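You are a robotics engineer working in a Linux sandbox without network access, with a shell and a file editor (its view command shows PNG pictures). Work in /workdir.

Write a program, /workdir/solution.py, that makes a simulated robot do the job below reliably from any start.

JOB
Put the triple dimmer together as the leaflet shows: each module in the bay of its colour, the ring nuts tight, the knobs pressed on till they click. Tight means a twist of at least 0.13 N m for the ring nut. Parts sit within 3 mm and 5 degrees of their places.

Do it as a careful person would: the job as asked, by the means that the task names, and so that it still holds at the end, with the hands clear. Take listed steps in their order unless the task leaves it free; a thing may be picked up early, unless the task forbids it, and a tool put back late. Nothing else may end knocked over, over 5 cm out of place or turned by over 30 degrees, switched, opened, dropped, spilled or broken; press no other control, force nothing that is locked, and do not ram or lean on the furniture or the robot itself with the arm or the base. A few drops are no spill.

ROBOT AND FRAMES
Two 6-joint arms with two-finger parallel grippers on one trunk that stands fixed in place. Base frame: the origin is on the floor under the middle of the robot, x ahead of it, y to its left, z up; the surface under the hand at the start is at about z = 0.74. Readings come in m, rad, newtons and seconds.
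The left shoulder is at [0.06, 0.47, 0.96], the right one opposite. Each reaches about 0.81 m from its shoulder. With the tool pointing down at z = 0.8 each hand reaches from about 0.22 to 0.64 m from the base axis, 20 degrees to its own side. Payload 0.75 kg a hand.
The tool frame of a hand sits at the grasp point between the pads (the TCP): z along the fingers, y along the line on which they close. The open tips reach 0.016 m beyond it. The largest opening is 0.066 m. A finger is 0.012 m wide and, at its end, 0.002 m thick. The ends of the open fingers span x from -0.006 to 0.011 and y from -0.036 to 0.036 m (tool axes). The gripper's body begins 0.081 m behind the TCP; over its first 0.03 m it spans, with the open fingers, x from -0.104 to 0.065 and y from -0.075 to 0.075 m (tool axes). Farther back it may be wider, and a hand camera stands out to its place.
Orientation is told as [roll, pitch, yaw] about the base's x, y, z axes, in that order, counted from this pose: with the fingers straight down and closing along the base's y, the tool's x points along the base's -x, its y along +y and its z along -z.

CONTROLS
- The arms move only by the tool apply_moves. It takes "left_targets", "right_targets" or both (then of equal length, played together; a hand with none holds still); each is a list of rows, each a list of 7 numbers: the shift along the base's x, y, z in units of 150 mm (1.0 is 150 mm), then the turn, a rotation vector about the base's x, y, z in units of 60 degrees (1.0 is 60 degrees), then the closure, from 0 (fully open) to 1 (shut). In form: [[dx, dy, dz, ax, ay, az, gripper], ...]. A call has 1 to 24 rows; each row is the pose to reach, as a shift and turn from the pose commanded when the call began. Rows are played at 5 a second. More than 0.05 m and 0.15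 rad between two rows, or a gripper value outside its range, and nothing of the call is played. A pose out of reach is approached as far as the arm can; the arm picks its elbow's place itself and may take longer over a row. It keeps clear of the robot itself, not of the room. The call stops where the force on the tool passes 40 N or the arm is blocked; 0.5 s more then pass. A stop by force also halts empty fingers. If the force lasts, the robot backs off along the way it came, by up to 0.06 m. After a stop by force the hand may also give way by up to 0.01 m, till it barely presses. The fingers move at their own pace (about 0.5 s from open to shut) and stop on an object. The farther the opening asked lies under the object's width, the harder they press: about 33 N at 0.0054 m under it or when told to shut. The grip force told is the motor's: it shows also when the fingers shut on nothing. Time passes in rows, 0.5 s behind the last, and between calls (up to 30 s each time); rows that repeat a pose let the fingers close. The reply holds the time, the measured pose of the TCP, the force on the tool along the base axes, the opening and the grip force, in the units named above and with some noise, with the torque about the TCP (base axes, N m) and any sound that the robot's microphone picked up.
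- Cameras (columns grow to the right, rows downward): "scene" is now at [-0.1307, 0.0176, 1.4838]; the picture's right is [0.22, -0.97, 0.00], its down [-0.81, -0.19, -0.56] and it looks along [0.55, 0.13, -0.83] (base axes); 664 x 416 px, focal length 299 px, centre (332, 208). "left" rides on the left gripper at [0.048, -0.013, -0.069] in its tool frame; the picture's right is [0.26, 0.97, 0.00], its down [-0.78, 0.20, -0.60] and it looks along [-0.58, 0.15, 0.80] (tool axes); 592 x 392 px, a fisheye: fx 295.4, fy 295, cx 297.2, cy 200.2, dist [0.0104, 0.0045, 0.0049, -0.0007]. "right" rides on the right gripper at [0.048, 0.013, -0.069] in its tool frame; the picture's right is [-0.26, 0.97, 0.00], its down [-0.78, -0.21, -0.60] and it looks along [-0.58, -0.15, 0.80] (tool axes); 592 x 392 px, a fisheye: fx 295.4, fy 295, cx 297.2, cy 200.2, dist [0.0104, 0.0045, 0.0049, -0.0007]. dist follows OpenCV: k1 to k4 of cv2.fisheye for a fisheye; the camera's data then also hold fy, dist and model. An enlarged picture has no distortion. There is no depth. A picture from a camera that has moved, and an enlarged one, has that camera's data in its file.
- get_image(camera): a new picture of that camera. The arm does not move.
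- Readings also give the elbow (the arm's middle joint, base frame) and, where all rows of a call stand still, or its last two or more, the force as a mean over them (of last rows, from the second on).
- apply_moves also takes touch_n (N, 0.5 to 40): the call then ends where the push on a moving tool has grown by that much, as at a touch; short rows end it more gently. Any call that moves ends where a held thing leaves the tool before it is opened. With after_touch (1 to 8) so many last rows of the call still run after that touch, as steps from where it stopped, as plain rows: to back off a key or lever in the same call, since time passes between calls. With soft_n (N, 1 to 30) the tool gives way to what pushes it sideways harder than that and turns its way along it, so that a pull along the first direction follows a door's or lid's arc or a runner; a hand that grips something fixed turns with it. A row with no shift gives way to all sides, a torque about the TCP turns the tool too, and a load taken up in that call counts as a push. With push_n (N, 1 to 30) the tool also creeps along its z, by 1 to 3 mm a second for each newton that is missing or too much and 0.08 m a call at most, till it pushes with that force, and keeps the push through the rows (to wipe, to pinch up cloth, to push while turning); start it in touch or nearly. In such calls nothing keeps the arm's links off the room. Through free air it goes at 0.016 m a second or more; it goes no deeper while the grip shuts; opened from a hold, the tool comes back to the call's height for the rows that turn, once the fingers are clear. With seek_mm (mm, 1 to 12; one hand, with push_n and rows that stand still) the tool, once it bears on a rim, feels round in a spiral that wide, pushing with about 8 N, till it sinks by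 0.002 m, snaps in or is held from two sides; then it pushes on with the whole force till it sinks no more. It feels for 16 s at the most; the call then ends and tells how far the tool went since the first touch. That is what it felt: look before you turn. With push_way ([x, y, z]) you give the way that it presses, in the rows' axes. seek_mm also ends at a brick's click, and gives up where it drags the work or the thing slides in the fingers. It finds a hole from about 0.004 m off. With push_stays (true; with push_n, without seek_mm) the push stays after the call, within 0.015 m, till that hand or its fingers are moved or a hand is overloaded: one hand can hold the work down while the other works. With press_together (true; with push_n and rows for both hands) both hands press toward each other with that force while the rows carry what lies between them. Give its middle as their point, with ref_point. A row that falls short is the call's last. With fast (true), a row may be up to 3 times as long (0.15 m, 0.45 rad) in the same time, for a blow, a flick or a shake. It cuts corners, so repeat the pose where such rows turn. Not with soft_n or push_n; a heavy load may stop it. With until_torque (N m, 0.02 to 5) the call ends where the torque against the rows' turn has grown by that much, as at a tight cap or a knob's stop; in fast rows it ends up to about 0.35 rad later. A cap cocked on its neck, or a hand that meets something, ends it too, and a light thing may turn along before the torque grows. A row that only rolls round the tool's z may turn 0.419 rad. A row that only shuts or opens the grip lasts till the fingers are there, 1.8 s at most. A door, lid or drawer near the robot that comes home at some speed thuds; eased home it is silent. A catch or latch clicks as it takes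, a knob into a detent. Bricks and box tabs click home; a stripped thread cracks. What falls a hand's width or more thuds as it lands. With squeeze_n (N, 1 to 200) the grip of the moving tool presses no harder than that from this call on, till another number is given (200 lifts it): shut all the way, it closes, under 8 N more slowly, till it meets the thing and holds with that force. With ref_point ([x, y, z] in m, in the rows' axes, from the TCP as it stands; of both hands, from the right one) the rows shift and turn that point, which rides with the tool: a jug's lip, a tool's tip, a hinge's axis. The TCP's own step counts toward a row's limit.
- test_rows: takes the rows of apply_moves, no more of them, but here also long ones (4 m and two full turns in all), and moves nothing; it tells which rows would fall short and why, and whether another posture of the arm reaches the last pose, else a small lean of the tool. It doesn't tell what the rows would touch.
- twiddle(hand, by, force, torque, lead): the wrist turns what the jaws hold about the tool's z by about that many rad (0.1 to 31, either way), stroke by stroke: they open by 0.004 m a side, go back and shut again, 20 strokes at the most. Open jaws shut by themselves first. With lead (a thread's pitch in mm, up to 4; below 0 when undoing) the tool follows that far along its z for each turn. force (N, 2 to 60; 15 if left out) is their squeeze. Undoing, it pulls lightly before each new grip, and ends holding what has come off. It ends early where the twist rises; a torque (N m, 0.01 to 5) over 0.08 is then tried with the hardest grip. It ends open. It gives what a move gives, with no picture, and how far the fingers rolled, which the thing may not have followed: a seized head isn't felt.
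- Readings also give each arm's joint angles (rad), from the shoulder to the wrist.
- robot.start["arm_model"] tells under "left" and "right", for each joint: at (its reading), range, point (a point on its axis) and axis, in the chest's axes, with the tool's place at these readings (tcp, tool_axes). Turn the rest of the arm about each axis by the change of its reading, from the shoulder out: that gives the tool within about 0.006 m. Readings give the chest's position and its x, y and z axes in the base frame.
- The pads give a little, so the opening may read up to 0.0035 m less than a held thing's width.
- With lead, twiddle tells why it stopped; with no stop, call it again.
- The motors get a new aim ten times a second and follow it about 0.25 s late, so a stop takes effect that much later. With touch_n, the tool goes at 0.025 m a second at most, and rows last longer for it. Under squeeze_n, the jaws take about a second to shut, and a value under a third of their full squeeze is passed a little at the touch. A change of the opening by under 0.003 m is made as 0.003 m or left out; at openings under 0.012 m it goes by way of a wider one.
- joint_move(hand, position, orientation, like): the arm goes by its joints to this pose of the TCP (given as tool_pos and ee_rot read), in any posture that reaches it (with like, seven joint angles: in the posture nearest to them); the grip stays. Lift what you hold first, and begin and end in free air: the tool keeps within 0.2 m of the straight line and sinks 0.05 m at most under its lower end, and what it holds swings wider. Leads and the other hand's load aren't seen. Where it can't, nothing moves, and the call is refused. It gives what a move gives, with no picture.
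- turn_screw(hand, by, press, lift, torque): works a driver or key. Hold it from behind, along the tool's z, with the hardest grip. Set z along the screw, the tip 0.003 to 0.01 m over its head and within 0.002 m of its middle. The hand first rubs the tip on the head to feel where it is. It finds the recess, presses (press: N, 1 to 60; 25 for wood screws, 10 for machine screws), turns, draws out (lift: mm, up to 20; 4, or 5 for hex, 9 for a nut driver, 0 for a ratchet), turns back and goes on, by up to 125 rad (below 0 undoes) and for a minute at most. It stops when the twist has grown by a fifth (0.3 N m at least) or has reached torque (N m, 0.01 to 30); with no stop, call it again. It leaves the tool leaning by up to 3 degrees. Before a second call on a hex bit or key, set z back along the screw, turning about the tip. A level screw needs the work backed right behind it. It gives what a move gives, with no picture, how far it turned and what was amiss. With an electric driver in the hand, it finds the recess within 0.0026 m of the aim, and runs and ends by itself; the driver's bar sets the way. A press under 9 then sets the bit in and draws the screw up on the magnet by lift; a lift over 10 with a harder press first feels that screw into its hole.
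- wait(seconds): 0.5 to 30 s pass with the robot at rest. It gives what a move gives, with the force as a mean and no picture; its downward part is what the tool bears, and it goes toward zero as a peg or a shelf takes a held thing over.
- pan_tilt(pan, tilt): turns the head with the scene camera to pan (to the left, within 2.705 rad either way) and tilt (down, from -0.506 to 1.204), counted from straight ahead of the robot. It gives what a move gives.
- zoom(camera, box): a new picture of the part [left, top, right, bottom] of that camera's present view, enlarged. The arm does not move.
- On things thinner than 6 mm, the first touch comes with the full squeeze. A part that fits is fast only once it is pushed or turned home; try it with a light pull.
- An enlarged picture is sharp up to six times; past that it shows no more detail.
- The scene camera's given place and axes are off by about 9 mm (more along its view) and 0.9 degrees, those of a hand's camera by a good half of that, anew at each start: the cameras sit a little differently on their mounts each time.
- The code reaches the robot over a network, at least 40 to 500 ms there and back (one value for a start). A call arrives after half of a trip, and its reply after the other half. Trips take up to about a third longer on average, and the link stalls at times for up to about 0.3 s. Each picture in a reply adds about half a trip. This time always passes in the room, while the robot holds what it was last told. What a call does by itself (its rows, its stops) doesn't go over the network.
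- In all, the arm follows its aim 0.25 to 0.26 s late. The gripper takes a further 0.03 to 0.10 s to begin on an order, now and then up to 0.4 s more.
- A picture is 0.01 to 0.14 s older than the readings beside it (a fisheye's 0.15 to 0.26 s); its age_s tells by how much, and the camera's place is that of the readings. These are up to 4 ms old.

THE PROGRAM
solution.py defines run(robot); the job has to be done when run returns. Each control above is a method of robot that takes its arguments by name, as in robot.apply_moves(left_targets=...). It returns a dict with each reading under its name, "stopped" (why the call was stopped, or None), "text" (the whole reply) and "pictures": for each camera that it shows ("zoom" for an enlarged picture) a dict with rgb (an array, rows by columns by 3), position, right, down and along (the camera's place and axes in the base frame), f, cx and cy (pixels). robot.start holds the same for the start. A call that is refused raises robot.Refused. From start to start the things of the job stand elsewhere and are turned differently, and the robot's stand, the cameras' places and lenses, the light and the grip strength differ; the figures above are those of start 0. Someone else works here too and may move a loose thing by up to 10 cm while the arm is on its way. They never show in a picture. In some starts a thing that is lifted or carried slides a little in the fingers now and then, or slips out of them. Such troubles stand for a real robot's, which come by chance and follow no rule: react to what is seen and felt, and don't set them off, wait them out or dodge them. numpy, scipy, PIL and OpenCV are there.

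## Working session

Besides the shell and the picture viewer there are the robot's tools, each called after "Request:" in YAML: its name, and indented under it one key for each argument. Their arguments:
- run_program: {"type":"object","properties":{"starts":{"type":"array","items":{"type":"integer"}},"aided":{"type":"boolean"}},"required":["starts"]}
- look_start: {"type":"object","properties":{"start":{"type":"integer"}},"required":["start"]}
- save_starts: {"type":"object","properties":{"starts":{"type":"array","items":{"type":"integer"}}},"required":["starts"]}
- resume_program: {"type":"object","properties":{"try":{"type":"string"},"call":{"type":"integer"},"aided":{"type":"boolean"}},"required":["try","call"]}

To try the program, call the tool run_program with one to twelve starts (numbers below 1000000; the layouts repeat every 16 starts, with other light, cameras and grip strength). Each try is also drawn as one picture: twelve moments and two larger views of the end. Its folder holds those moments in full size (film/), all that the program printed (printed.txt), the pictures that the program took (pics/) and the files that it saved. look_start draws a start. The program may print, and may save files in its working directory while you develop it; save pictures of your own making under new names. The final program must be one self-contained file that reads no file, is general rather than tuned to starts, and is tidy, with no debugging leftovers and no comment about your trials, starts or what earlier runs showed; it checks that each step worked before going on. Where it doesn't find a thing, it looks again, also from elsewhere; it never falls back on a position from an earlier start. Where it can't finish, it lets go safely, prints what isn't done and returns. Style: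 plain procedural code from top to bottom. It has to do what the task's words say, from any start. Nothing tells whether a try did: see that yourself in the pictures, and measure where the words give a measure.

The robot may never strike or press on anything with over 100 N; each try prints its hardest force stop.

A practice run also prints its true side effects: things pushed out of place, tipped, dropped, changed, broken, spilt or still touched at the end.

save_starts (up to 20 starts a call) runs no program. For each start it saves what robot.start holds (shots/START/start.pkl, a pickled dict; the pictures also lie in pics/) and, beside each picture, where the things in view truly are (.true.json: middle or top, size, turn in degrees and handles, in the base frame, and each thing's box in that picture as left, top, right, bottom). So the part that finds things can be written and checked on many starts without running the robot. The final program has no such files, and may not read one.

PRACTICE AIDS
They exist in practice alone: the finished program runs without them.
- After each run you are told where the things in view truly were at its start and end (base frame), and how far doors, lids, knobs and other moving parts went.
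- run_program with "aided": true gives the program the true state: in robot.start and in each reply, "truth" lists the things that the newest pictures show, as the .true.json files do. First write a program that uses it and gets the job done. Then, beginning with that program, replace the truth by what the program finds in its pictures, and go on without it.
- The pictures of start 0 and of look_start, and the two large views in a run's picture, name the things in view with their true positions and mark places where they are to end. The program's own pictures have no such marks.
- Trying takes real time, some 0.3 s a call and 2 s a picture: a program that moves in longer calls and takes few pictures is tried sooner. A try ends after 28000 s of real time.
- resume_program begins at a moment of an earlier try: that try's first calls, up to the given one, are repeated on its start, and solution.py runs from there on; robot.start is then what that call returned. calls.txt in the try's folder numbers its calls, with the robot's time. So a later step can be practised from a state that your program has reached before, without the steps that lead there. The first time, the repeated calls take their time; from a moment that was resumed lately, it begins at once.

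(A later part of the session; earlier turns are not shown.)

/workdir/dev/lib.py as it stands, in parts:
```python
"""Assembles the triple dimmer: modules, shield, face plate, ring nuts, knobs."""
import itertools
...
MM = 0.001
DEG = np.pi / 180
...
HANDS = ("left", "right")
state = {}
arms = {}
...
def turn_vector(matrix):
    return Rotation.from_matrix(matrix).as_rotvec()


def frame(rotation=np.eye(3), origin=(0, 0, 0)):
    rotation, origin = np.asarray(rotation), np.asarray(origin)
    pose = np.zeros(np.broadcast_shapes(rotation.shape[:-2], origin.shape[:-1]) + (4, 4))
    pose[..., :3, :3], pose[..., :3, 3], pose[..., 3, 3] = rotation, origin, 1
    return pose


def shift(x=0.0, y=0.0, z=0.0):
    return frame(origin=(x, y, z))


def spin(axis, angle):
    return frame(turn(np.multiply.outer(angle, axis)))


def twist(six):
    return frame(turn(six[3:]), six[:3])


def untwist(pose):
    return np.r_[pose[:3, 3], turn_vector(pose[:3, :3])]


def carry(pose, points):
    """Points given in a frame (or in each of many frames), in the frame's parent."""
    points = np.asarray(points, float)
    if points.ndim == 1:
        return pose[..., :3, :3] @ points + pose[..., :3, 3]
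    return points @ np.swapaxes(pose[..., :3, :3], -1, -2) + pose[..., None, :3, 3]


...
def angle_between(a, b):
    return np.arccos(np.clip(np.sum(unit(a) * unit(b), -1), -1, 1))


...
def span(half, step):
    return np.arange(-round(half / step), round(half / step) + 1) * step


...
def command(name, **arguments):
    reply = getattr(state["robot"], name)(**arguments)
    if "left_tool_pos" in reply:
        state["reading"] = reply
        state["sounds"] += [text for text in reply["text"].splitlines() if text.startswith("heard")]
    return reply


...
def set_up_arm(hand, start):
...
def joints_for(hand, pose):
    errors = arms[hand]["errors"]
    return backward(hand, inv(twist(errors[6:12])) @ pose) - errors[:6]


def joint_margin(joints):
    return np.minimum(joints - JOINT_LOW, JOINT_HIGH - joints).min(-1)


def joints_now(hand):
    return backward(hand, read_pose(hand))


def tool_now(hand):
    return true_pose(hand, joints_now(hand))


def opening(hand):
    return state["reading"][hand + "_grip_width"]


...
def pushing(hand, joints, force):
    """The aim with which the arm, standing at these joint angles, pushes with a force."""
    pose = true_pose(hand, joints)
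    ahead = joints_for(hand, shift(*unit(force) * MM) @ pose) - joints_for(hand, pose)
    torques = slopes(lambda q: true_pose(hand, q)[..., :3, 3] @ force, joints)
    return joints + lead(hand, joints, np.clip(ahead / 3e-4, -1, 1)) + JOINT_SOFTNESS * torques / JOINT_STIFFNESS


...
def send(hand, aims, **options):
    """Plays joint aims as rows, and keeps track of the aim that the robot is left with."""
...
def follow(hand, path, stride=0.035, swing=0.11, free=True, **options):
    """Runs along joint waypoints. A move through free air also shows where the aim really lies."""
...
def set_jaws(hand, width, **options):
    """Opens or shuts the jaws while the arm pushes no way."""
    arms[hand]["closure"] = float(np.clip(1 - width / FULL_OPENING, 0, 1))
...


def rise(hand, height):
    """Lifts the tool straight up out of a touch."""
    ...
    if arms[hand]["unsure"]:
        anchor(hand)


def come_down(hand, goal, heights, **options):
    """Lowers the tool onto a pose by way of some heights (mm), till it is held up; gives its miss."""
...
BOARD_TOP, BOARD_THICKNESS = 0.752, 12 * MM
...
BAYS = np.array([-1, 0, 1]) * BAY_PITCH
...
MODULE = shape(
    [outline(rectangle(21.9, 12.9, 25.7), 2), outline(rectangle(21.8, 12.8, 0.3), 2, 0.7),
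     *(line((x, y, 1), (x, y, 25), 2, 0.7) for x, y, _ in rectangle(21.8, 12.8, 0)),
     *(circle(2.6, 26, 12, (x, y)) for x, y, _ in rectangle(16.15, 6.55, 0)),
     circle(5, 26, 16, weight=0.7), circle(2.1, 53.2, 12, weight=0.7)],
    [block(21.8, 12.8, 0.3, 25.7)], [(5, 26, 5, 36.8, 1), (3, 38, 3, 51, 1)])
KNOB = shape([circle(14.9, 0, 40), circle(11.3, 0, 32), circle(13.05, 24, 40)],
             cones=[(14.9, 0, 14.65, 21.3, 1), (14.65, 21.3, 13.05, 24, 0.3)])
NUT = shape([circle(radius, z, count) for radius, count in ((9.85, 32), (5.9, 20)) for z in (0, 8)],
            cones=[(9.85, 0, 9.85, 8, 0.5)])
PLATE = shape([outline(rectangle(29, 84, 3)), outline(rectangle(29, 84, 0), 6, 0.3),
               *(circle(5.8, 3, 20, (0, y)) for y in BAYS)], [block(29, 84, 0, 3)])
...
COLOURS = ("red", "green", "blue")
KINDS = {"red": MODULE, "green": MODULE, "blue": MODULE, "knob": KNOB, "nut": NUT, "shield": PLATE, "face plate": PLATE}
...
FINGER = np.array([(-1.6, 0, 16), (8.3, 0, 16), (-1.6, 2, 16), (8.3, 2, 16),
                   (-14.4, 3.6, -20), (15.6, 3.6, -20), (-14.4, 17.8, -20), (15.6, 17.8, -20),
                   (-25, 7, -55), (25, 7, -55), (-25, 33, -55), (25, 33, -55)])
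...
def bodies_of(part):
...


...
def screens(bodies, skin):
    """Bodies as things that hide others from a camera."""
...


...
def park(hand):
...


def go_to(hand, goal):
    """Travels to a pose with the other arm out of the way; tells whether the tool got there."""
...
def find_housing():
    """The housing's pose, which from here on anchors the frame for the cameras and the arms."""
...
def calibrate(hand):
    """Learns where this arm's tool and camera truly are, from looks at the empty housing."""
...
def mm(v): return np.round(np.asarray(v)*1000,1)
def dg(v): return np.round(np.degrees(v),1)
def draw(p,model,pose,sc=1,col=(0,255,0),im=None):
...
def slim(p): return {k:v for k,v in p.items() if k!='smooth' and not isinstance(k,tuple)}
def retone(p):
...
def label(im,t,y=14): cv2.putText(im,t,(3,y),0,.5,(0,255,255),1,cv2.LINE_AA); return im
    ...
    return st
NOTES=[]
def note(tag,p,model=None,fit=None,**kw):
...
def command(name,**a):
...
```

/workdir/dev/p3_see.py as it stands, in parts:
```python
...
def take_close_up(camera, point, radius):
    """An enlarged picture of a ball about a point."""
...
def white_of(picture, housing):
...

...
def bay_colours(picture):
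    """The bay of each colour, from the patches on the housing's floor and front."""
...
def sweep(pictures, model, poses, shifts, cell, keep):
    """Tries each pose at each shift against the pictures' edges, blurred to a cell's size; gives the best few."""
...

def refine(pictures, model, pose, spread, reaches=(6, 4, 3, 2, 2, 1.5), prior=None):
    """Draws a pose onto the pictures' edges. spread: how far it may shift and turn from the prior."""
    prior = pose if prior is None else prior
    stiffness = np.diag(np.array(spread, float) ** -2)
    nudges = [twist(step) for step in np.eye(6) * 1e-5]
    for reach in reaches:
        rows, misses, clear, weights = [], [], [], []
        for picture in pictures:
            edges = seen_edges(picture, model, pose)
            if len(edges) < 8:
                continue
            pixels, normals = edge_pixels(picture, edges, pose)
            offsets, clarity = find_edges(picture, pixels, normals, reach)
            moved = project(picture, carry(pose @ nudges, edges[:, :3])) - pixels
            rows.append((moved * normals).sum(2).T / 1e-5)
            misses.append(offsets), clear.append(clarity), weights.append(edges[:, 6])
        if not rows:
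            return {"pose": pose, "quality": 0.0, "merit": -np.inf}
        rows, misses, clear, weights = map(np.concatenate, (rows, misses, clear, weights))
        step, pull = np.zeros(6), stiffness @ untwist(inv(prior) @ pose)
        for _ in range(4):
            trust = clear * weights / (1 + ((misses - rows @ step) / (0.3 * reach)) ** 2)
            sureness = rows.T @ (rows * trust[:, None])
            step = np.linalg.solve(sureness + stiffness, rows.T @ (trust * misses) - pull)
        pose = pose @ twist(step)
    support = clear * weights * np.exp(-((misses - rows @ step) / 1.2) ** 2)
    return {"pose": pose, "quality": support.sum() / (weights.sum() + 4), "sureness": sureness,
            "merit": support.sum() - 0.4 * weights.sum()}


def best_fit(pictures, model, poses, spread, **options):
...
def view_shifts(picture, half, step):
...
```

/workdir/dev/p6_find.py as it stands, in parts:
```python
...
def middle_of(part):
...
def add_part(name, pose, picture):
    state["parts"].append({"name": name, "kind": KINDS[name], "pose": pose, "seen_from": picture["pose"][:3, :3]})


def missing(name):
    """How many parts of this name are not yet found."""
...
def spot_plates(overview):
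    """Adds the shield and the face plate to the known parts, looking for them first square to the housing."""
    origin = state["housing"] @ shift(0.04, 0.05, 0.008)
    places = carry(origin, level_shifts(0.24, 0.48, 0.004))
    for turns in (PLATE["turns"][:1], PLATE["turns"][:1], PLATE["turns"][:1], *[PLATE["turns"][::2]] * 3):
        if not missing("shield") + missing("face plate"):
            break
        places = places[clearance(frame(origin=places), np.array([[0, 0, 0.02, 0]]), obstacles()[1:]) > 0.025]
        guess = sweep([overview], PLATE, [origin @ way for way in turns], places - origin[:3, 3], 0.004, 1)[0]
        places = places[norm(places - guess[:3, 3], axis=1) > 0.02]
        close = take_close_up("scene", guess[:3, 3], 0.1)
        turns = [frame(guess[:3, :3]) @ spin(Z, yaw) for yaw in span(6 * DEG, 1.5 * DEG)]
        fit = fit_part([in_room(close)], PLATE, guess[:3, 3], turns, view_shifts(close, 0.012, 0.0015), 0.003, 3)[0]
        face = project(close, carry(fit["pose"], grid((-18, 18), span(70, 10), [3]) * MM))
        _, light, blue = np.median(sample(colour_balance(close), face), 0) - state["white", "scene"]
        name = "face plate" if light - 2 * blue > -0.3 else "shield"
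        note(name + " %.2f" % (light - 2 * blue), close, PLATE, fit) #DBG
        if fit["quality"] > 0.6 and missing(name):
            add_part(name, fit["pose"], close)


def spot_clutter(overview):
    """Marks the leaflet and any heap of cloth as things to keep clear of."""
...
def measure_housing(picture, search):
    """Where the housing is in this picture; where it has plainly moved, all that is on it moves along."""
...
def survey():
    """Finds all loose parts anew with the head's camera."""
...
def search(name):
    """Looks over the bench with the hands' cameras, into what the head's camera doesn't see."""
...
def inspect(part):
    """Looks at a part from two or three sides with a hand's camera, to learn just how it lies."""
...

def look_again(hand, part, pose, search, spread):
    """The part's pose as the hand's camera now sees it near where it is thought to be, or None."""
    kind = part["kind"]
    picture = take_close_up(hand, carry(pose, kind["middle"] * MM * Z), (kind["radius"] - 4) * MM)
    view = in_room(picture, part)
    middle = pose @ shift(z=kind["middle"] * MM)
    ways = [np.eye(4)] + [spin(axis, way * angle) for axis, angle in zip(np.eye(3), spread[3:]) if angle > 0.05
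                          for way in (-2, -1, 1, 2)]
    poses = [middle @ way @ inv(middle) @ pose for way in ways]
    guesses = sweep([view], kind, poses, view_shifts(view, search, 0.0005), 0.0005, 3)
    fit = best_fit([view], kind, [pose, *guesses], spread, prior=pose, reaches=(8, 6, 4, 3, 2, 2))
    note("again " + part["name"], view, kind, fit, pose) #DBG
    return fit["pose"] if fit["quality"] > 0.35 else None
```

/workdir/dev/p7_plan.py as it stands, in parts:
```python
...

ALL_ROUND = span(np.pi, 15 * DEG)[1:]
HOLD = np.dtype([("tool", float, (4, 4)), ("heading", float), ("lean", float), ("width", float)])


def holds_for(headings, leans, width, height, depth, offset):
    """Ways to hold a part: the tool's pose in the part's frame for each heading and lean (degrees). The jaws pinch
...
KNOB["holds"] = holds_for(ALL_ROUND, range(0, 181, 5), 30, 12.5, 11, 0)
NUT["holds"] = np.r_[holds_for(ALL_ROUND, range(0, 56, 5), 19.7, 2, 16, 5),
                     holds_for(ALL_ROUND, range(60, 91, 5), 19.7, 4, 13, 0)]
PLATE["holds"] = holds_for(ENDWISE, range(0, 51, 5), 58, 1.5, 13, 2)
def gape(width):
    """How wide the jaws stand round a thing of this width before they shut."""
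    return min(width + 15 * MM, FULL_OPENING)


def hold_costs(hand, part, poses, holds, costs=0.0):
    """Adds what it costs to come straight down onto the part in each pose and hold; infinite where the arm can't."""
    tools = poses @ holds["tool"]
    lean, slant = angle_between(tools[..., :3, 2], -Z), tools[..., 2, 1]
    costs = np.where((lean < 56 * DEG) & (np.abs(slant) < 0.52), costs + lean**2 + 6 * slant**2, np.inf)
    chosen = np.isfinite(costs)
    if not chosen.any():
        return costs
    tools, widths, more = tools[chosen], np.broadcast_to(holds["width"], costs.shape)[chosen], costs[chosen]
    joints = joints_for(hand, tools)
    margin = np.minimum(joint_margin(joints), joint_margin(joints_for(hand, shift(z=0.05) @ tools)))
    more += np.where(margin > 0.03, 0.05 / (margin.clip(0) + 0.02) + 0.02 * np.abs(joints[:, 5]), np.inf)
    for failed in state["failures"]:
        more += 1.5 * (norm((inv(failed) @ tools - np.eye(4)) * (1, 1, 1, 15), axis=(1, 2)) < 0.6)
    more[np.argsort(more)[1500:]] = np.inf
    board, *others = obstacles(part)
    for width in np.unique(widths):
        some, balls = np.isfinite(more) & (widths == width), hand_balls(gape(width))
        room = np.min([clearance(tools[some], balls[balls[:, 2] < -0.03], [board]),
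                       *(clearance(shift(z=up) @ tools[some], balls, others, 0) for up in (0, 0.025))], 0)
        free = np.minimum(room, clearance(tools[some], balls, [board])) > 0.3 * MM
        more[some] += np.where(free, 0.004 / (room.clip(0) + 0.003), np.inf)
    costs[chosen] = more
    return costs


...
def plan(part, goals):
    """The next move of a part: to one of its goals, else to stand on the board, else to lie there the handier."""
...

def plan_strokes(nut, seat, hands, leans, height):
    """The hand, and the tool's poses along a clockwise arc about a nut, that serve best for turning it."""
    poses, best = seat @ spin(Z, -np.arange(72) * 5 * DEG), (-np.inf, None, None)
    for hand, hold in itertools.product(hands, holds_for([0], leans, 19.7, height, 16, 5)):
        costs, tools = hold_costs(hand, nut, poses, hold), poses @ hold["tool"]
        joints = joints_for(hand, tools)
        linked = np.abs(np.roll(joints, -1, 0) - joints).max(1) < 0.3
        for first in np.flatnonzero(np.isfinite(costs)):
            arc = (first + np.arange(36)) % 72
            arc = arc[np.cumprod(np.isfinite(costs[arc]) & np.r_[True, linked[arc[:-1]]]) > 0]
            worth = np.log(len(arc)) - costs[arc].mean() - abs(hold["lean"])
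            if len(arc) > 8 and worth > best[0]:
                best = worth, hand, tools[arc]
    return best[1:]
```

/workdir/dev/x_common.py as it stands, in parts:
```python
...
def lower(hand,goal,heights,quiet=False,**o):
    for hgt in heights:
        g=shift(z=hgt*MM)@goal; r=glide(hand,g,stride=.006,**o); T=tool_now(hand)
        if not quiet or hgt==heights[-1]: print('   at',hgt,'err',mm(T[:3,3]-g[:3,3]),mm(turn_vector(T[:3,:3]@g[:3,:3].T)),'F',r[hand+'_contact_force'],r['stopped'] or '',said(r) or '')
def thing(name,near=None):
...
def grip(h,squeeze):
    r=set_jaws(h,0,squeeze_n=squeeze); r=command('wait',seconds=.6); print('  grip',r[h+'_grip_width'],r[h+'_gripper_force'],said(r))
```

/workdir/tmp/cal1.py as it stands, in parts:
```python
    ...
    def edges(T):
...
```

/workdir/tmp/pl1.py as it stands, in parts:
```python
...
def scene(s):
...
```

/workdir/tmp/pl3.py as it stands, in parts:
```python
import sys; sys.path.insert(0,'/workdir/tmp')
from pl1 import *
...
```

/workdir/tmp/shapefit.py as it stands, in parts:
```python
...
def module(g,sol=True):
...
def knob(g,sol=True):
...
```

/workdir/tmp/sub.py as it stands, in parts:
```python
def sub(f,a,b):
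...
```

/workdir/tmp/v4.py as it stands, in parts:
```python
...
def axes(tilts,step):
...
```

```bash
cd /workdir; cat tmp/sub.py
cat > dev/p8_work.py <<'E'
# ---------------------------------------------------------------- moving the parts

HOVER = 45 * MM
SEAT_HEIGHTS = {**dict.fromkeys(COLOURS, 3), "shield": 29, "face plate": 32, "nut": 40.5, "knob": 36}
SQUEEZES = {**dict.fromkeys(COLOURS, 20), "shield": 20, "face plate": 200, "nut": 200, "knob": 200}

# The heights (mm) over its seat by which a part comes down: through free air, then past the edges it may meet.
MODULE["descent"] = (36, 30), (20, 11, 4, -1)
PLATE["descent"] = (37, 31), (22, 14, 8, 2)
NUT["descent"] = (28, 20), (11, 4, -2)
KNOB["descent"] = (32, 24), (16, 9)


def grip(hand, width, squeeze):
    """Shuts the jaws; tells whether they met something of this width."""
    set_jaws(hand, 0, squeeze_n=squeeze)
    command("wait", seconds=0.5)
    log("  grip", mm(opening(hand)), state["reading"][hand + "_gripper_force"]) #DBG
    return abs(opening(hand) + 1.5 * MM - width) < 2.5 * MM


def let_go(hand, width):
    set_jaws(hand, gape(width))
    arms[hand]["held"] = None
    rise(hand, HOVER)


def still_held(hand):
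    """Looks how the held part now sits in the jaws; tells whether it is there to be seen."""
    part = arms[hand]["held"]
    if opening(hand) < part["width"] - 6 * MM:
        log("  LOST", part["name"], mm(opening(hand))) #DBG
        let_go(hand, part["width"])
        return False
    for slide, swing in ((2 * MM, 0.08), (5 * MM, 0.25)):
        tool = tool_now(hand)
        spread = [slide, 0.7 * MM, slide, 0.03, swing, 0.03 if part["width"] > 15 * MM else 0.08]
        pose = look_again(hand, part, tool @ part["in_hand"], tool @ shift(z=12 * MM), spread)
        if pose is not None:
            part["in_hand"] = inv(tool_now(hand)) @ pose
            return True
    return False


def pick(hand, part, hold):
    """Takes a part in a hold and lifts it; tells whether the hand has it."""
    set_jaws(hand, gape(hold["width"]))
    if not go_to(hand, shift(z=HOVER) @ part["pose"] @ hold["tool"]):
        return False
    spread = [2.5 * MM, 2.5 * MM, 0.5 * MM, 0.01, 0.01, 0.04]
    pose = look_again(hand, part, part["pose"], shift(*middle_of(part)), spread)
    if pose is None:
        return False
    miss = come_down(hand, pose @ hold["tool"], (22, 8, 0))
    if norm(miss) > 4 * MM or not grip(hand, hold["width"], SQUEEZES[part["name"]]):
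        state["failures"].append(pose @ hold["tool"])
        let_go(hand, hold["width"])
        return False
    in_hand = inv(tool_now(hand)) @ pose
    in_hand[1, 3] = inv(hold["tool"])[1, 3]
    part.update(pose=pose, in_hand=in_hand, width=hold["width"])
    arms[hand]["held"] = part
    rise(hand, 30 * MM)
    return still_held(hand)


def bring_over(hand, place):
    """Carries the held part to above a place; tells whether it came along."""
    part = arms[hand]["held"]
    arrived = go_to(hand, shift(z=HOVER) @ place @ inv(part["in_hand"]))
    return still_held(hand) and arrived


def put_down(hand, place):
    """Sets the held part down at a place on the bench; tells whether it went as planned."""
    part = arms[hand]["held"]
    brought = bring_over(hand, place)
    if arms[hand]["held"]:
        come_down(hand, place @ inv(part["in_hand"]), (22, 8))
        come_down(hand, place @ inv(part["in_hand"]), [-0.5], free=False)
        part["pose"] = tool_now(hand) @ part["in_hand"]
        let_go(hand, part["width"])
    return brought


def feel_round(hand, goal):
    """Rubs a part that stands on an edge round and round over its place, with a light push."""
    here = tool_now(hand)
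    angles = np.linspace(0, 4 * np.pi, 21)
    offsets = 3 * MM * np.sin(angles / 4)[:, None] * carry(spin(Z, angles), X)
    poses = frame(origin=offsets + (goal - here)[:3, 3] * (1, 1, 0) - 3 * MM * Z) @ here
    follow(hand, joints_for(hand, poses), free=False)


def insert(hand, goal, kind):
    """Lowers the held part into its seat; tells whether it went all the way."""
    approach, entry = kind["descent"]
    come_down(hand, goal, approach)
    for _ in range(3):
        height = (tool_now(hand) - goal)[2, 3] / MM
        miss = come_down(hand, goal, [it for it in entry[:-1] if it < height - 2] + [entry[-1]], free=False)
        if miss[2] < 4 * MM:
            return True
        if arms[hand]["unsure"]:
            break
        log("  held up", mm(miss)) #DBG
        feel_round(hand, goal)
    return False


def install(hand, seat):
    """Takes the held part to a seat in the housing and lowers it in; tells whether it is in."""
    part = arms[hand]["held"]
    for _ in range(3):
        if not bring_over(hand, state["housing"] @ seat):
            return False
        housing = state["housing"]
        if part["kind"] is not PLATE:
            picture = take_close_up(hand, carry(housing, (0, seat[1, 3] / 2, 0.03)), 0.085)
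            load = bodies_of(dict(part, pose=picture["tool"] @ part["in_hand"]))
            seen = measure_housing(dict(picture, screens=picture["screens"] + screens(load, -MM)), 0.003)
            housing = state["housing"] if seen is None else seen
        if insert(hand, housing @ seat @ inv(part["in_hand"]), part["kind"]):
            return True
        rise(hand, HOVER)
    return False


def sits_in(part, seat):
    offset = inv(state["housing"] @ seat) @ part["pose"]
    square = part["kind"]["round"] or abs(offset[1, 0]) < 4.5 * DEG
    log("  sits", part["name"], mm(offset[:3, 3]), dg(angle_between(offset[:3, 2], Z)), dg(offset[1, 0])) #DBG
    return norm(offset[:3, 3]) < 3 * MM and angle_between(offset[:3, 2], Z) < 4.5 * DEG and square


def seen_in_seat(hand, part, seat):
    """Looks whether a part that was just let go sits where it should."""
    part["pose"] = state["housing"] @ seat
    pose = look_again(hand, part, part["pose"], shift(*middle_of(part)), [1.2 * MM, 1.2 * MM, 3 * MM, 0.02, 0.02, 0.04])
    if pose is not None:
        part["pose"] = pose
    return (pose is not None and sits_in(part, seat)) or (inspect(part) and sits_in(part, seat))


# ---------------------------------------------------------------- tightening the nuts and pressing the knobs

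def swivel(hand, seat, angle, **options):
    """Turns the tool clockwise about a seat's axis, bearing down a little; gives the angle that it made."""
    start = tool_now(hand)
    angles = np.linspace(0, angle, int(angle / 0.135) + 2)[1:]
    poses = shift(z=-2.5 * MM) @ seat @ spin(Z, -angles) @ inv(seat) @ start
    reply = follow(hand, joints_for(hand, poses), swing=0.143, free=False, **options) #DBG
    follow(hand, joints_for(hand, poses), swing=0.143, free=False, **options) #FIN
    log_stroke(hand, seat, start, reply) #DBG
    return -turn_vector(tool_now(hand)[:3, :3] @ start[:3, :3].T)[2]


def tighten(nut, seat):
    """Runs a nut down its bush stroke by stroke, till a fresh grip can't turn it on; tells whether it got so far."""
    holds = holds_for([0], range(0, 36, 5), NUT_WIDTH, NUT_TOP_OUT + 3.8 - SEAT_HEIGHTS["nut"], 16, 5)
    hand, arc = plan_strokes(nut, state["housing"] @ seat, HANDS, holds)
    if hand is None:
        return False
    set_jaws(hand, gape(NUT_WIDTH * MM))
    if not go_to(hand, shift(z=HOVER) @ arc[0]):
        return False
    place, reach, snug = state["housing"] @ seat, (len(arc) - 1) * STROKE_STEP, False
    log("  strokes", hand, dg(reach), "lean", dg(angle_between(arc[0][:3, 2], -Z))) #DBG
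    come_down(hand, arc[0], (22, 8, 0))
    for _ in range(int(8 * 2 * np.pi / reach) + 3):
        if not grip(hand, NUT_WIDTH * MM, 200):
            break
        made = swivel(hand, place, reach, until_torque=0.15)
        if arms[hand]["unsure"] and made < 0.45 and snug:
            let_go(hand, NUT_WIDTH * MM)
            return True
        snug = arms[hand]["unsure"]
        if snug:
            swivel(hand, place, 0.2)
        set_jaws(hand, gape(NUT_WIDTH * MM))
        rise(hand, 20 * MM if snug else 7 * MM)
        back = shift(z=8 * MM) @ arc[max(0, int(made / STROKE_STEP))::-1]
        follow(hand, joints_for(hand, back[::-1][::3][::-1]), swing=0.143)
        come_down(hand, arc[0], [0])
    let_go(hand, NUT_WIDTH * MM)
    return False


def press(hand, forces):
    """Pushes straight down harder and harder till a knob clicks; tells whether it did."""
    for force in forces:
        if not clicked():
            reply = send(hand, [pushing(hand, joints_now(hand), -force * Z)] * 4) #DBG
            send(hand, [pushing(hand, joints_now(hand), -force * Z)] * 4) #FIN
            log("  press", force, reply[hand + "_contact_force"], mm(tool_now(hand)[2, 3] - BOARD_TOP), state["sounds"]) #DBG
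    return clicked()


def clicked():
    return any("snap" in sound or "click" in sound for sound in state["sounds"])


def press_on_top(knob):
    """Presses a knob home with the tips of the shut fingers; tells whether it clicked."""
    holds = holds_for(ALL_ROUND, range(0, 36, 5), 0, 27, 16, 5)
    costs = np.array([hold_costs(hand, knob, knob["pose"], holds) for hand in HANDS])
    if costs.min() == np.inf:
        return False
    side, best = np.unravel_index(costs.argmin(), costs.shape)
    hand, tool = HANDS[side], knob["pose"] @ holds[best]["tool"]
    set_jaws(hand, 0, squeeze_n=200)
    if go_to(hand, shift(z=HOVER) @ tool):
        come_down(hand, tool, (20, 8))
        come_down(hand, tool, (0, -6), free=False)
        press(hand, (6, 10, 14, 18, 22))
        rise(hand, HOVER)
    return clicked()


# ---------------------------------------------------------------- the job

def free_seats(name):
    """The seats that still wait for a part of this name, in the housing's frame."""
    places = [state["bays"][name]] if name in COLOURS else [0] if KINDS[name] is PLATE else BAYS
    taken = [round(part["seat"][1, 3] / MM) for part in state["parts"] if part["name"] == name and "seat" in part]
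    return [shift(0, y * MM, SEAT_HEIGHTS[name] * MM) for y in places if y not in taken]


def fasten(hand, part, seat):
    """Puts the held part into its seat and makes it fast there; tells whether all that worked."""
    kind, reach = part["kind"], 0
    if kind is NUT:
        hold = np.array([(inv(part["in_hand"]), 0, 0, part["width"])], HOLD)
        arc = plan_strokes(part, state["housing"] @ seat, [hand], hold)[1]
        if arc is not None:
            seat, reach = inv(state["housing"]) @ arc[0] @ part["in_hand"], (len(arc) - 1) * STROKE_STEP
    state["sounds"].clear()
    if not install(hand, seat):
        return False
    if reach:
        swivel(hand, tool_now(hand) @ part["in_hand"], reach, until_torque=0.15)
    if kind is KNOB:
        press(hand, (4, 8, 12, 15))
    let_go(hand, part["width"])
    if not seen_in_seat(hand, part, seat):
        return False
    part.update(seat=seat, pose=state["housing"] @ seat)
    if kind is NUT:
        part["fast"] = tighten(part, seat) or tighten(part, seat)
    else:
        part["fast"] = kind is not KNOB or clicked() or press_on_top(part)
    return True


def advance(part):
    """Moves a part on by one step toward its seat; tells whether things are as they were thought to be."""
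    if not inspect(part):
        return False
    ways = spin(Z, ALL_ROUND if part["kind"]["round"] else np.array([0, np.pi]))
    move = plan(part, np.concatenate([state["housing"] @ seat @ ways for seat in free_seats(part["name"])]))
    log_move(part, move) #DBG
    if move is None:
        part["waits"] += 1
        return True
    hand, seat = move["hand"], inv(state["housing"]) @ move["place"]
    done = pick(hand, part, move["hold"])
    done = done and (fasten(hand, part, seat) if move["final"] else put_down(hand, move["place"]))
    if arms[hand]["held"]:
        state["failures"].append(part["pose"] @ move["hold"]["tool"])
        put_down(hand, part["pose"])
    return done


def fit_all(names):
    """Brings all parts of these names to their seats; tells whether each is there and fast."""
    for _ in range(20):
        wanted = [name for name in names if free_seats(name)]
        if not wanted:
            return all(part["fast"] for part in state["parts"] if "seat" in part)
        loose = [part for part in state["parts"] if part["name"] in wanted and "seat" not in part]
        if not loose:
            survey()
            if all(missing(name) == len(free_seats(name)) for name in wanted):
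                search(wanted[0])
        elif not advance(min(loose, key=lambda it: (it["waits"], norm(middle_of(it) - state["housing"][:3, 3])))):
            log("SETBACK") #DBG
            survey()
        log_step() #DBG
    return False


def prepare():
    """Finds the housing and the parts, and calibrates the arms; tells whether that worked."""
    for hand in HANDS:
        park(hand)
    housing, overview, close = find_housing()
    if housing is None:
        return False
    state["housing"], state["white", "scene"] = housing, white_of(close, housing)
    state["bays"] = bay_colours(close)
    log("bays", state["bays"]) #DBG
    spot_clutter(overview)
    survey()
    return all(calibrate(hand) or calibrate(hand) for hand in HANDS)


def run(robot):
    state.update(robot=robot, start=robot.start, reading=robot.start, scene_fix=np.eye(4),
                 parts=[], clutter=[], failures=[], sounds=[])
    for hand in HANDS:
        set_up_arm(hand, robot.start)
    steps = [("modules", COLOURS), ("shield", ["shield"]), ("face plate", ["face plate"]),
             ("ring nuts", ["nut"]), ("knobs", ["knob"])]
    try:
        ready = resumed() or prepare() #DBG
        ready = prepare() #FIN
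        log_step() #DBG
        while ready and steps and fit_all(steps[0][1]):
            steps.pop(0)
        for hand in HANDS:
            park(hand)
    except robot.Refused as refusal:
        print("A move was refused:", refusal)
    print("Not done: " + ", ".join(step[0] for step in steps) if steps else "The dimmer is put together.")
    log_end() #DBG
E
python3 - <<'E'
import sys; sys.path.insert(0,'/workdir/tmp')
from sub import sub
sub('p3_see.py','''def refine(pictures, model, pose, spread, reaches=(6, 4, 3, 2, 2, 1.5), prior=None):
    """Draws a pose onto the pictures' edges. spread: how far it may shift and turn from the prior."""
    prior = pose if prior is None else prior
    stiffness = np.diag(np.array(spread, float) ** -2)
    nudges = [twist(step) for step in np.eye(6) * 1e-5]
''','''def refine(pictures, model, pose, spread, reaches=(6, 4, 3, 2, 2, 1.5), prior=None, pivot=None):
    """Draws a pose onto the pictures' edges. spread: how far it may shift and turn from the prior, in a pivot's axes."""
    prior = pose if prior is None else prior
    into = np.eye(4) if pivot is None else inv(pivot) @ prior
    nudges = [twist(step) for step in np.eye(6) * 1e-5]
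    levers = np.array([untwist(into @ nudge @ inv(into)) / spread for nudge in nudges]) / 1e-5
    stiffness = levers @ levers.T
''')
sub('p6_find.py','''def look_again(hand, part, pose, search, spread):
    """The part's pose as the hand's camera now sees it near where it is thought to be, or None."""''','''def look_again(hand, part, pose, pivot, spread):
    """The part's pose as the hand's camera now sees it, within a spread about a pivot from a pose; else None."""''')
sub('p6_find.py','''    middle = pose @ shift(z=kind["middle"] * MM)
''','')
sub('p6_find.py','''    poses = [middle @ way @ inv(middle) @ pose for way in ways]
    guesses = sweep([view], kind, poses, view_shifts(view, search, 0.0005), 0.0005, 3)
    fit = best_fit([view], kind, [pose, *guesses], spread, prior=pose, reaches=(8, 6, 4, 3, 2, 2))''','''    poses = [pivot @ way @ inv(pivot) @ pose for way in ways]
    guesses = sweep([view], kind, poses, view_shifts(view, 2 * spread[0], 0.0005), 0.0005, 3)
    fit = best_fit([view], kind, [pose, *guesses], spread, prior=pose, pivot=pivot, reaches=(8, 6, 4, 3, 2, 2))''')
sub('p6_find.py','''"pose": pose, "seen_from": picture["pose"][:3, :3]})''','''"pose": pose, "seen_from": picture["pose"][:3, :3],
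                           "waits": 0})''')
sub('p7_plan.py','''def plan_strokes(nut, seat, hands, leans, height):''','''def plan_strokes(nut, seat, hands, holds):''')
sub('p7_plan.py','''-np.arange(72) * 5 * DEG)''','''-np.arange(72) * STROKE_STEP)''')
sub('p7_plan.py','''itertools.product(hands, holds_for([0], leans, 19.7, height, 16, 5))''','''itertools.product(hands, holds)''')
sub('p7_plan.py','''ALL_ROUND = span(np.pi, 15 * DEG)[1:]
''','''ALL_ROUND = span(np.pi, 15 * DEG)[1:]
STROKE_STEP = 5 * DEG
NUT_WIDTH, NUT_TOP_OUT = 19.7, 35
''')
sub('p7_plan.py','''range(0, 56, 5), 19.7, 2, 16, 5),''','''range(0, 56, 5), NUT_WIDTH, 2, 16, 5),''')
sub('p7_plan.py','''range(60, 91, 5), 19.7, 4, 13, 0)]''','''range(60, 91, 5), NUT_WIDTH, 4, 13, 0)]''')
sub('p7_plan.py','''width + 15 * MM, FULL''','''width + 13 * MM, FULL''')
E
```

```text
def sub(f,a,b):
    f='/workdir/dev/'+f if not f.startswith('/') else f
    s=open(f).read(); assert s.count(a)>=1,(f,a); open(f,'w').write(s.replace(a,b))
```

```bash
cd /workdir; python3 - <<'E'
import sys; sys.path.insert(0,'/workdir/tmp')
from sub import sub
sub('p8_work.py','''        ready = resumed() or prepare() #DBG
        ready = prepare() #FIN
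''','''        ready = prepare()
''')
s=open('/workdir/dev/dbg.py').read()
s=s[:s.index('NOTES=[]')]+r'''NOTES=[0]; CALLS=[0]; STEP=[0]
import os
def log(*a):
    if 'robot' in state:
        with open('log.txt','a') as f: print('%5.0f'%state['reading']['time_s'],*a,file=f)
def note(tag,p,model=None,fit=None,prior=None,quiet=False,**kw):
    if 'robot' not in state: return
    n=NOTES[0]; NOTES[0]+=1; os.makedirs('n',exist_ok=True)
    rec=dict(tag=tag,pic=slim(p),fit=fit,prior=prior,truth=state['reading'].get('truth'),errors={h:arms[h]['errors'] for h in HANDS},housing=state.get('housing'),**kw)
    rec['pic'].pop('balance',None); rec['pic']['rgb']=cv2.imencode('.png',p['rgb'])[1]
    pickle.dump(rec,open('n/%03d.pkl'%n,'wb'))
    im=p['rgb'][:,:,::-1].copy()
    if fit and fit.get('pose') is not None: im=draw(p,model,fit['pose'])
    for m,pose in kw.get('more',[]): draw(p,m,pose,im=im)
    cv2.imwrite('n/%03d.jpg'%n,label(im,'%d %s %s'%(n,tag,'%.2f'%fit['quality'] if fit else '')))
    d=''
    if prior is not None and fit and fit['pose'] is not None:
        d='%s %s'%(mm(fit['pose'][:3,3]-prior[:3,3]),dg(turn_vector(fit['pose'][:3,:3]@prior[:3,:3].T)))
    if not quiet and tag!='calibration': log('   #%d'%n,tag,'q %.2f'%fit['quality'] if fit else '',d)
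def load(f):
    r=pickle.load(open(f,'rb')); r['pic']['rgb']=cv2.imdecode(r['pic']['rgb'],1); r['pic']=retone(r['pic']); return r
def rel(p): return mm(carry(inv(state['housing']),p)).round().astype(int).tolist()
def log_parts(pictures):
    n=NOTES[0]
    for p in pictures: note('survey',p,quiet=True,more=[(q['kind'],q['pose']) for q in state['parts']])
    log('parts #%d'%n,'; '.join('%s %s %d'%(q['name'],rel(middle_of(q)),dg(angle_between(q['pose'][:3,2],Z))) for q in state['parts'] if 'seat' not in q))
def log_fits(part,pictures,fits,rivals):
    n=NOTES[0]
    for p in pictures: note('inspect '+part['name'],p,part['kind'],fits[0],part['pose'],quiet=True)
    c=carry(fits[0]['pose'],part['kind']['middle']*MM*Z)
    log('inspect #%d'%n,part['name'],pictures[0]['camera'],len(pictures),'q %.2f merit %.0f rival %.0f'%(fits[0]['quality'],fits[0]['merit'],max(rivals,default=-99)),'at',mm(carry(inv(state['housing']),c)),'moved',mm(c-middle_of(part)),'tilt',dg(angle_between(fits[0]['pose'][:3,2],Z)))
def log_move(part,m):
    if not m: return log('PLAN',part['name'],'NONE')
    g=m['hold']; log('PLAN',part['name'],m['hand'],'final' if m['final'] else 'STAGED','w%d lean %d>%d cost %.1f to %s tilt %d'%(g['width']/MM,round(dg(angle_between((part['pose']@g['tool'])[:3,2],-Z))),round(dg(angle_between((m['place']@g['tool'])[:3,2],-Z))),m['cost'],rel(m['place'][:3,3]),dg(angle_between(m['place'][:3,2],Z))))
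def log_stroke(hand,seat,start,r):
    T=tool_now(hand); tip=lambda T:mm((carry(T,FINGER[:2]*MM)[:,2].min())-BOARD_TOP-.035)
    log('  stroke %.2f'%-turn_vector(T[:3,:3]@start[:3,:3].T)[2],'tips',tip(start),tip(T),'axis',mm(carry(inv(start),seat[:3,3]))[:2],mm(carry(inv(T),seat[:3,3]))[:2],'tq %.2f'%(np.dot(r[hand+'_torque'],-Z)),'Fz',r[hand+'_contact_force'][2],'w',mm(opening(hand)),(r['stopped'] or '')[:60])
_command=command
def command(name,**a):
    r=_command(name,**a); CALLS[0]+=1
    if r.get('stopped') and 'torque' not in r['stopped']: log('STOP',name,r['stopped'][:150])
    for l in r['text'].splitlines():
        if l.startswith('heard') or 'short' in l or 'reach' in l: log('SAID',l[:200])
    return r
def truth_now():
    if 'truth' not in state['start'] : return
    if 'TH' not in state:
        T=state['start']['truth']; hs=[np.array(t['centre'])-(0,0,.015) for t in T if 'housing' in t['name']]+[np.array(t['centre'])+(.035,.225,-.0105) for t in T if 'shield' in t['name']]
        state['TH']=np.r_[hs[0][:2],.752]
    T=command('get_image',camera='scene')['truth']
    log('TRUTH','; '.join('%s %s %s/%s'%(t['name'].replace(' dimmer module','').replace('brass ','').replace('ring ',''),mm(t['centre']-state['TH']).round().astype(int).tolist(),t['yaw'],t['tilt']) for t in T if t['name'].split()[-1] not in('leaflet','t-shirt','board') and abs(t['centre'][0]-state['TH'][0])<.03 and abs(t['centre'][1]-state['TH'][1])<.09))
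def log_step():
    truth_now(); os.makedirs('ck',exist_ok=True); STEP[0]+=1
    keep=dict((k,v) for k,v in state.items() if k not in('robot','reading'))
    keep['parts']=[{k:v for k,v in p.items() if k!='kind'} for p in state['parts']]
    pickle.dump((keep,arms,CALLS[0],NOTES[0]),open('ck/%d.pkl'%CALLS[0],'wb')); log('CK calls',CALLS[0],'cpu %.0f'%time.process_time())
def log_end():
    truth_now(); log('END calls',CALLS[0],'cpu %.0f'%time.process_time())
def restore(robot,f):
    s,a,c,n=pickle.load(open('/workdir/runs/'+f,'rb')); state.update(s); arms.update(a); CALLS[0]=c
    if robot: state.update(robot=robot,reading=robot.start)
    for p in state['parts']: p['kind']=KINDS[p['name']]
    return True
def said(r): return [l for l in r['text'].split('\n') if not l.startswith(('left','right','time_s','chest','head'))]
_run=run
def run(robot):
    global set_up_arm,prepare
    if robot.start['time_s']>5:
        set_up_arm=lambda *a:None; prepare=lambda:restore(robot,open('/workdir/tmp/resume.txt').read().strip())
    _run(robot)
'''
open('/workdir/dev/dbg.py','w').write(s)
E
cat > dev/build.sh <<'E'
#!/bin/bash
# build.sh            debug build; build.sh final -> final build; build.sh dev/eN.py -> debug build + experiment
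cd /workdir
if [ "$1" = final ]; then cat dev/p[0-9]_*.py | grep -v '#DBG$' | sed 's/ #FIN$//' > solution.py
else cat dev/p[0-9]_*.py dev/dbg.py $1 | grep -v '#FIN$' > solution.py; fi
python3 -m py_compile solution.py && wc -l solution.py; python3 -m pyflakes solution.py 2>/dev/null | head
E
cat > dev/lib.sh <<'E'
#!/bin/bash
cd /workdir; cat dev/p[0-9]_*.py dev/dbg.py | grep -v '#FIN$' > dev/lib.py
E
dev/build.sh; dev/lib.sh; df -h /workdir | tail -1; du -sh runs
cat > tmp/pl4.py <<'E'
import sys; sys.path.insert(0,'/workdir/tmp')
from pl1 import *
for s in [int(a) for a in sys.argv[1:]]:
    H=scene(s); state['parts']=[]
    for n,y,z in(('green',-50,3),('red',0,3),('blue',50,3),('shield',0,29),('face plate',0,32)):
        state['parts'].append(dict(name=n,kind=KINDS[n],pose=H@shift(0,y*MM,z*MM),seat=0))
    for y in BAYS:
        nut=dict(name='nut',kind=NUT,pose=H@shift(0,y*MM,.0405),seat=0); state['parts'].append(nut); t=time.time()
        holds = holds_for([0], range(0, 36, 5), NUT_WIDTH, NUT_TOP_OUT + 3.8 - SEAT_HEIGHTS["nut"], 16, 5)
        h,arc=plan_strokes(nut,nut['pose'],HANDS,holds)
        print(s,y,h,arc is not None and (len(arc)*5-5,dg(angle_between(arc[0][:3,2],-Z)),joint_margin(joints_for(h,arc)).min().round(2)),'%.1f'%(time.time()-t))
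E
python3 tmp/pl4.py 0 1 2 6 8
```

```text
1680 solution.py
/dev/vda        252G  2.2G   79G   3% /
727M	runs
0 -50 right (175, np.float64(0.0), np.float64(0.39)) 0.2
0 0 right (175, np.float64(0.0), np.float64(0.2)) 0.2
0 50 left (175, np.float64(5.0), np.float64(0.17)) 0.2
1 -50 right (175, np.float64(0.0), np.float64(0.2)) 0.2
1 0 left (175, np.float64(5.0), np.float64(0.17)) 0.2
1 50 left (175, np.float64(0.0), np.float64(0.36)) 0.2
2 -50 right (120, np.float64(15.0), np.float64(0.14)) 0.1
2 0 left (125, np.float64(20.0), np.float64(0.11)) 0.1
2 50 left (175, np.float64(5.0), np.float64(0.2)) 0.2
6 -50 right (105, np.float64(30.0), np.float64(0.11)) 0.1
6 0 left (95, np.float64(30.0), np.float64(0.11)) 0.1
6 50 left (120, np.float64(20.0), np.float64(0.13)) 0.1
8 -50 right (130, np.float64(20.0), np.float64(0.14)) 0.1
8 0 right (105, np.float64(30.0), np.float64(0.11)) 0.1
8 50 left (95, np.float64(30.0), np.float64(0.11)) 0.1
```

Request:
run_program:
  starts: [39,46,36]
  aided: true

```text
start 39: the program ran to its end; ended at 1988 s after 775 calls; force stops 0; side effects: none; picture: runs/026_start39/film.png
truly, at the start (base frame, m): blue dimmer module middle [0.505, 0.029, 0.778], turned 64.0 degrees; red dimmer module middle [0.421, 0.091, 0.778], turned -102.0 degrees; green dimmer module middle [0.313, 0.129, 0.778], turned 48.0 degrees; insulating shield middle [0.395, -0.255, 0.762], turned -90.0 degrees; brass face plate middle [0.495, -0.255, 0.762], turned -90.0 degrees; ring nut middle [0.367, 0.253, 0.756], turned -164.0 degrees; ring nut middle [0.327, 0.216, 0.756], turned 160.0 degrees; ring nut middle [0.487, 0.075, 0.756], turned 108.0 degrees; brass knob middle [0.508, 0.196, 0.764], turned 75.0 degrees; brass knob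 middle [0.517, -0.05, 0.764], turned -58.0 degrees; brass knob middle [0.56, 0.09, 0.764], turned -82.0 degrees; dimmer housing middle [0.43, -0.03, 0.767], turned -90.0 degrees; dimmer board middle [0.44, -0.03, 0.75], turned -90.0 degrees
truly, at the end (base frame, m): red dimmer module middle [0.43, -0.03, 0.782], turned -90.0 degrees; green dimmer module middle [0.429, -0.08, 0.782], turned 90.0 degrees; insulating shield middle [0.43, -0.03, 0.783], turned -90.0 degrees; brass face plate middle [0.429, -0.03, 0.786], turned -90.0 degrees; ring nut middle [0.367, 0.253, 0.756], turned -164.0 degrees; ring nut middle [0.327, 0.216, 0.756], turned 160.0 degrees; ring nut middle [0.487, 0.075, 0.756], turned 109.0 degrees; brass knob middle [0.508, 0.196, 0.764], turned 75.0 degrees; brass knob middle [0.517, -0.05, 0.764], turned -58.0 degrees; brass knob middle [0.56, 0.09, 0.764], turned -82.0 degrees; grey t-shirt middle [0.403, 0.498, 0.781], its own corners (two of the hem, then the upper outer ends) [[0.534, 0.497, 0.743], [0.387, 0.474, 0.742], [0.5, 0.602, 0.741], [0.488, 0.431, 0.741]], the middle of its top edge [0.273, 0.523, 0.747], 13% lying open
Not done: face plate, ring nuts, knobs

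start 46: the program ran to its end; ended at 1767 s after 828 calls; force stops 0; side effects: none; picture: runs/026_start46/film.png
truly, at the start (base frame, m): blue dimmer module middle [0.54, -0.011, 0.778], turned -41.0 degrees; red dimmer module middle [0.534, 0.113, 0.778], turned 153.0 degrees; green dimmer module middle [0.554, 0.208, 0.778], turned -50.0 degrees; insulating shield middle [0.395, -0.255, 0.762], turned -90.0 degrees; brass face plate middle [0.495, -0.255, 0.762], turned -90.0 degrees; ring nut middle [0.486, 0.201, 0.756], turned -36.0 degrees; ring nut middle [0.586, 0.106, 0.756], turned 145.0 degrees; ring nut middle [0.537, 0.056, 0.756], turned 80.0 degrees; brass knob middle [0.475, 0.111, 0.764], turned -26.0 degrees; brass knob middle [0.414, 0.257, 0.764], turned 81.0 degrees; brass knob middle [0.308, 0.268, 0.764], turned -113.0 degrees; dimmer housing middle [0.43, -0.03, 0.767], turned -90.0 degrees; grey t-shirt middle [0.402, 0.498, 0.781], its own corners (two of the hem, then the upper outer ends) [[0.534, 0.497, 0.743], [0.387, 0.474, 0.742], [0.499, 0.603, 0.741], [0.487, 0.432, 0.741]], the middle of its top edge [0.273, 0.523, 0.747], 13% lying open; dimmer board middle [0.44, -0.03, 0.75], turned -90.0 degrees
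truly, at the end (base frame, m): red dimmer module middle [0.429, -0.029, 0.783], turned 90.0 degrees; green dimmer module middle [0.429, -0.079, 0.783], turned -90.0 degrees; insulating shield middle [0.429, -0.029, 0.783], turned 90.0 degrees; brass face plate middle [0.429, -0.029, 0.786], turned -90.0 degrees; ring nut middle [0.429, -0.079, 0.792], turned 16.0 degrees; ring nut middle [0.429, -0.029, 0.792], turned 134.0 degrees; brass knob middle [0.429, 0.021, 0.801], turned 33.0 degrees; brass knob middle [0.429, -0.029, 0.801], turned 140.0 degrees; brass knob middle [0.429, -0.079, 0.801], turned 37.0 degrees; grey t-shirt middle [0.402, 0.498, 0.781], its own corners (two of the hem, then the upper outer ends) [[0.534, 0.497, 0.743], [0.387, 0.474, 0.742], [0.499, 0.603, 0.741], [0.487, 0.432, 0.741]], the middle of its top edge [0.273, 0.523, 0.747], 13% lying open
The dimmer is put together.

start 36: the program ran to its end; ended at 1724 s after 776 calls; force stops 0; side effects: none; picture: runs/026_start36/film.png
truly, at the start (base frame, m): blue dimmer module middle [0.368, 0.137, 0.778], turned 69.0 degrees; red dimmer module middle [0.462, 0.12, 0.778], turned -17.0 degrees; green dimmer module middle [0.544, 0.268, 0.778], turned -77.0 degrees; insulating shield middle [0.395, -0.255, 0.762], turned -90.0 degrees; brass face plate middle [0.495, -0.255, 0.762], turned -90.0 degrees; ring nut middle [0.458, 0.284, 0.756], turned -102.0 degrees; ring nut middle [0.464, 0.216, 0.756], turned -164.0 degrees; ring nut middle [0.309, 0.299, 0.75], turned 165.0 degrees; brass knob middle [0.312, 0.235, 0.764], turned -81.0 degrees; brass knob middle [0.305, 0.141, 0.764], turned 95.0 degrees; brass knob middle [0.526, 0.036, 0.764],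 turned -149.0 degrees; dimmer housing middle [0.43, -0.03, 0.767], turned -90.0 degrees; dimmer board middle [0.44, -0.03, 0.75], turned -90.0 degrees; grey t-shirt middle [0.403, 0.498, 0.781], its own corners (two of the hem, then the upper outer ends) [[0.534, 0.497, 0.743], [0.387, 0.474, 0.742], [0.5, 0.602, 0.741], [0.488, 0.431, 0.741]], the middle of its top edge [0.273, 0.523, 0.747], 13% lying open; leaflet middle [0.736, 0.053, 0.873], turned -97.0 degrees
truly, at the end (base frame, m): blue dimmer module middle [0.429, 0.021, 0.783], turned 89.0 degrees; red dimmer module middle [0.429, -0.029, 0.783], turned -91.0 degrees; green dimmer module middle [0.429, -0.079, 0.783], turned -90.0 degrees; insulating shield middle [0.429, -0.029, 0.783], turned 90.0 degrees; brass face plate middle [0.429, -0.029, 0.786], turned -90.0 degrees; ring nut middle [0.429, -0.029, 0.792], turned 172.0 degrees; ring nut middle [0.429, 0.021, 0.792], turned -79.0 degrees; ring nut middle [0.429, -0.079, 0.792], turned 43.0 degrees; brass knob middle [0.429, -0.079, 0.801], turned -6.0 degrees; brass knob middle [0.429, -0.029, 0.801], turned -86.0 degrees; brass knob middle [0.429, 0.021, 0.801], turned -165.0 degrees; grey t-shirt middle [0.403, 0.498, 0.781], its own corners (two of the hem, then the upper outer ends) [[0.534, 0.497, 0.743], [0.387, 0.474, 0.742], [0.5, 0.602, 0.741], [0.488, 0.431, 0.741]], the middle of its top edge [0.273, 0.523, 0.747], 13% lying open
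The dimmer is put together.
```

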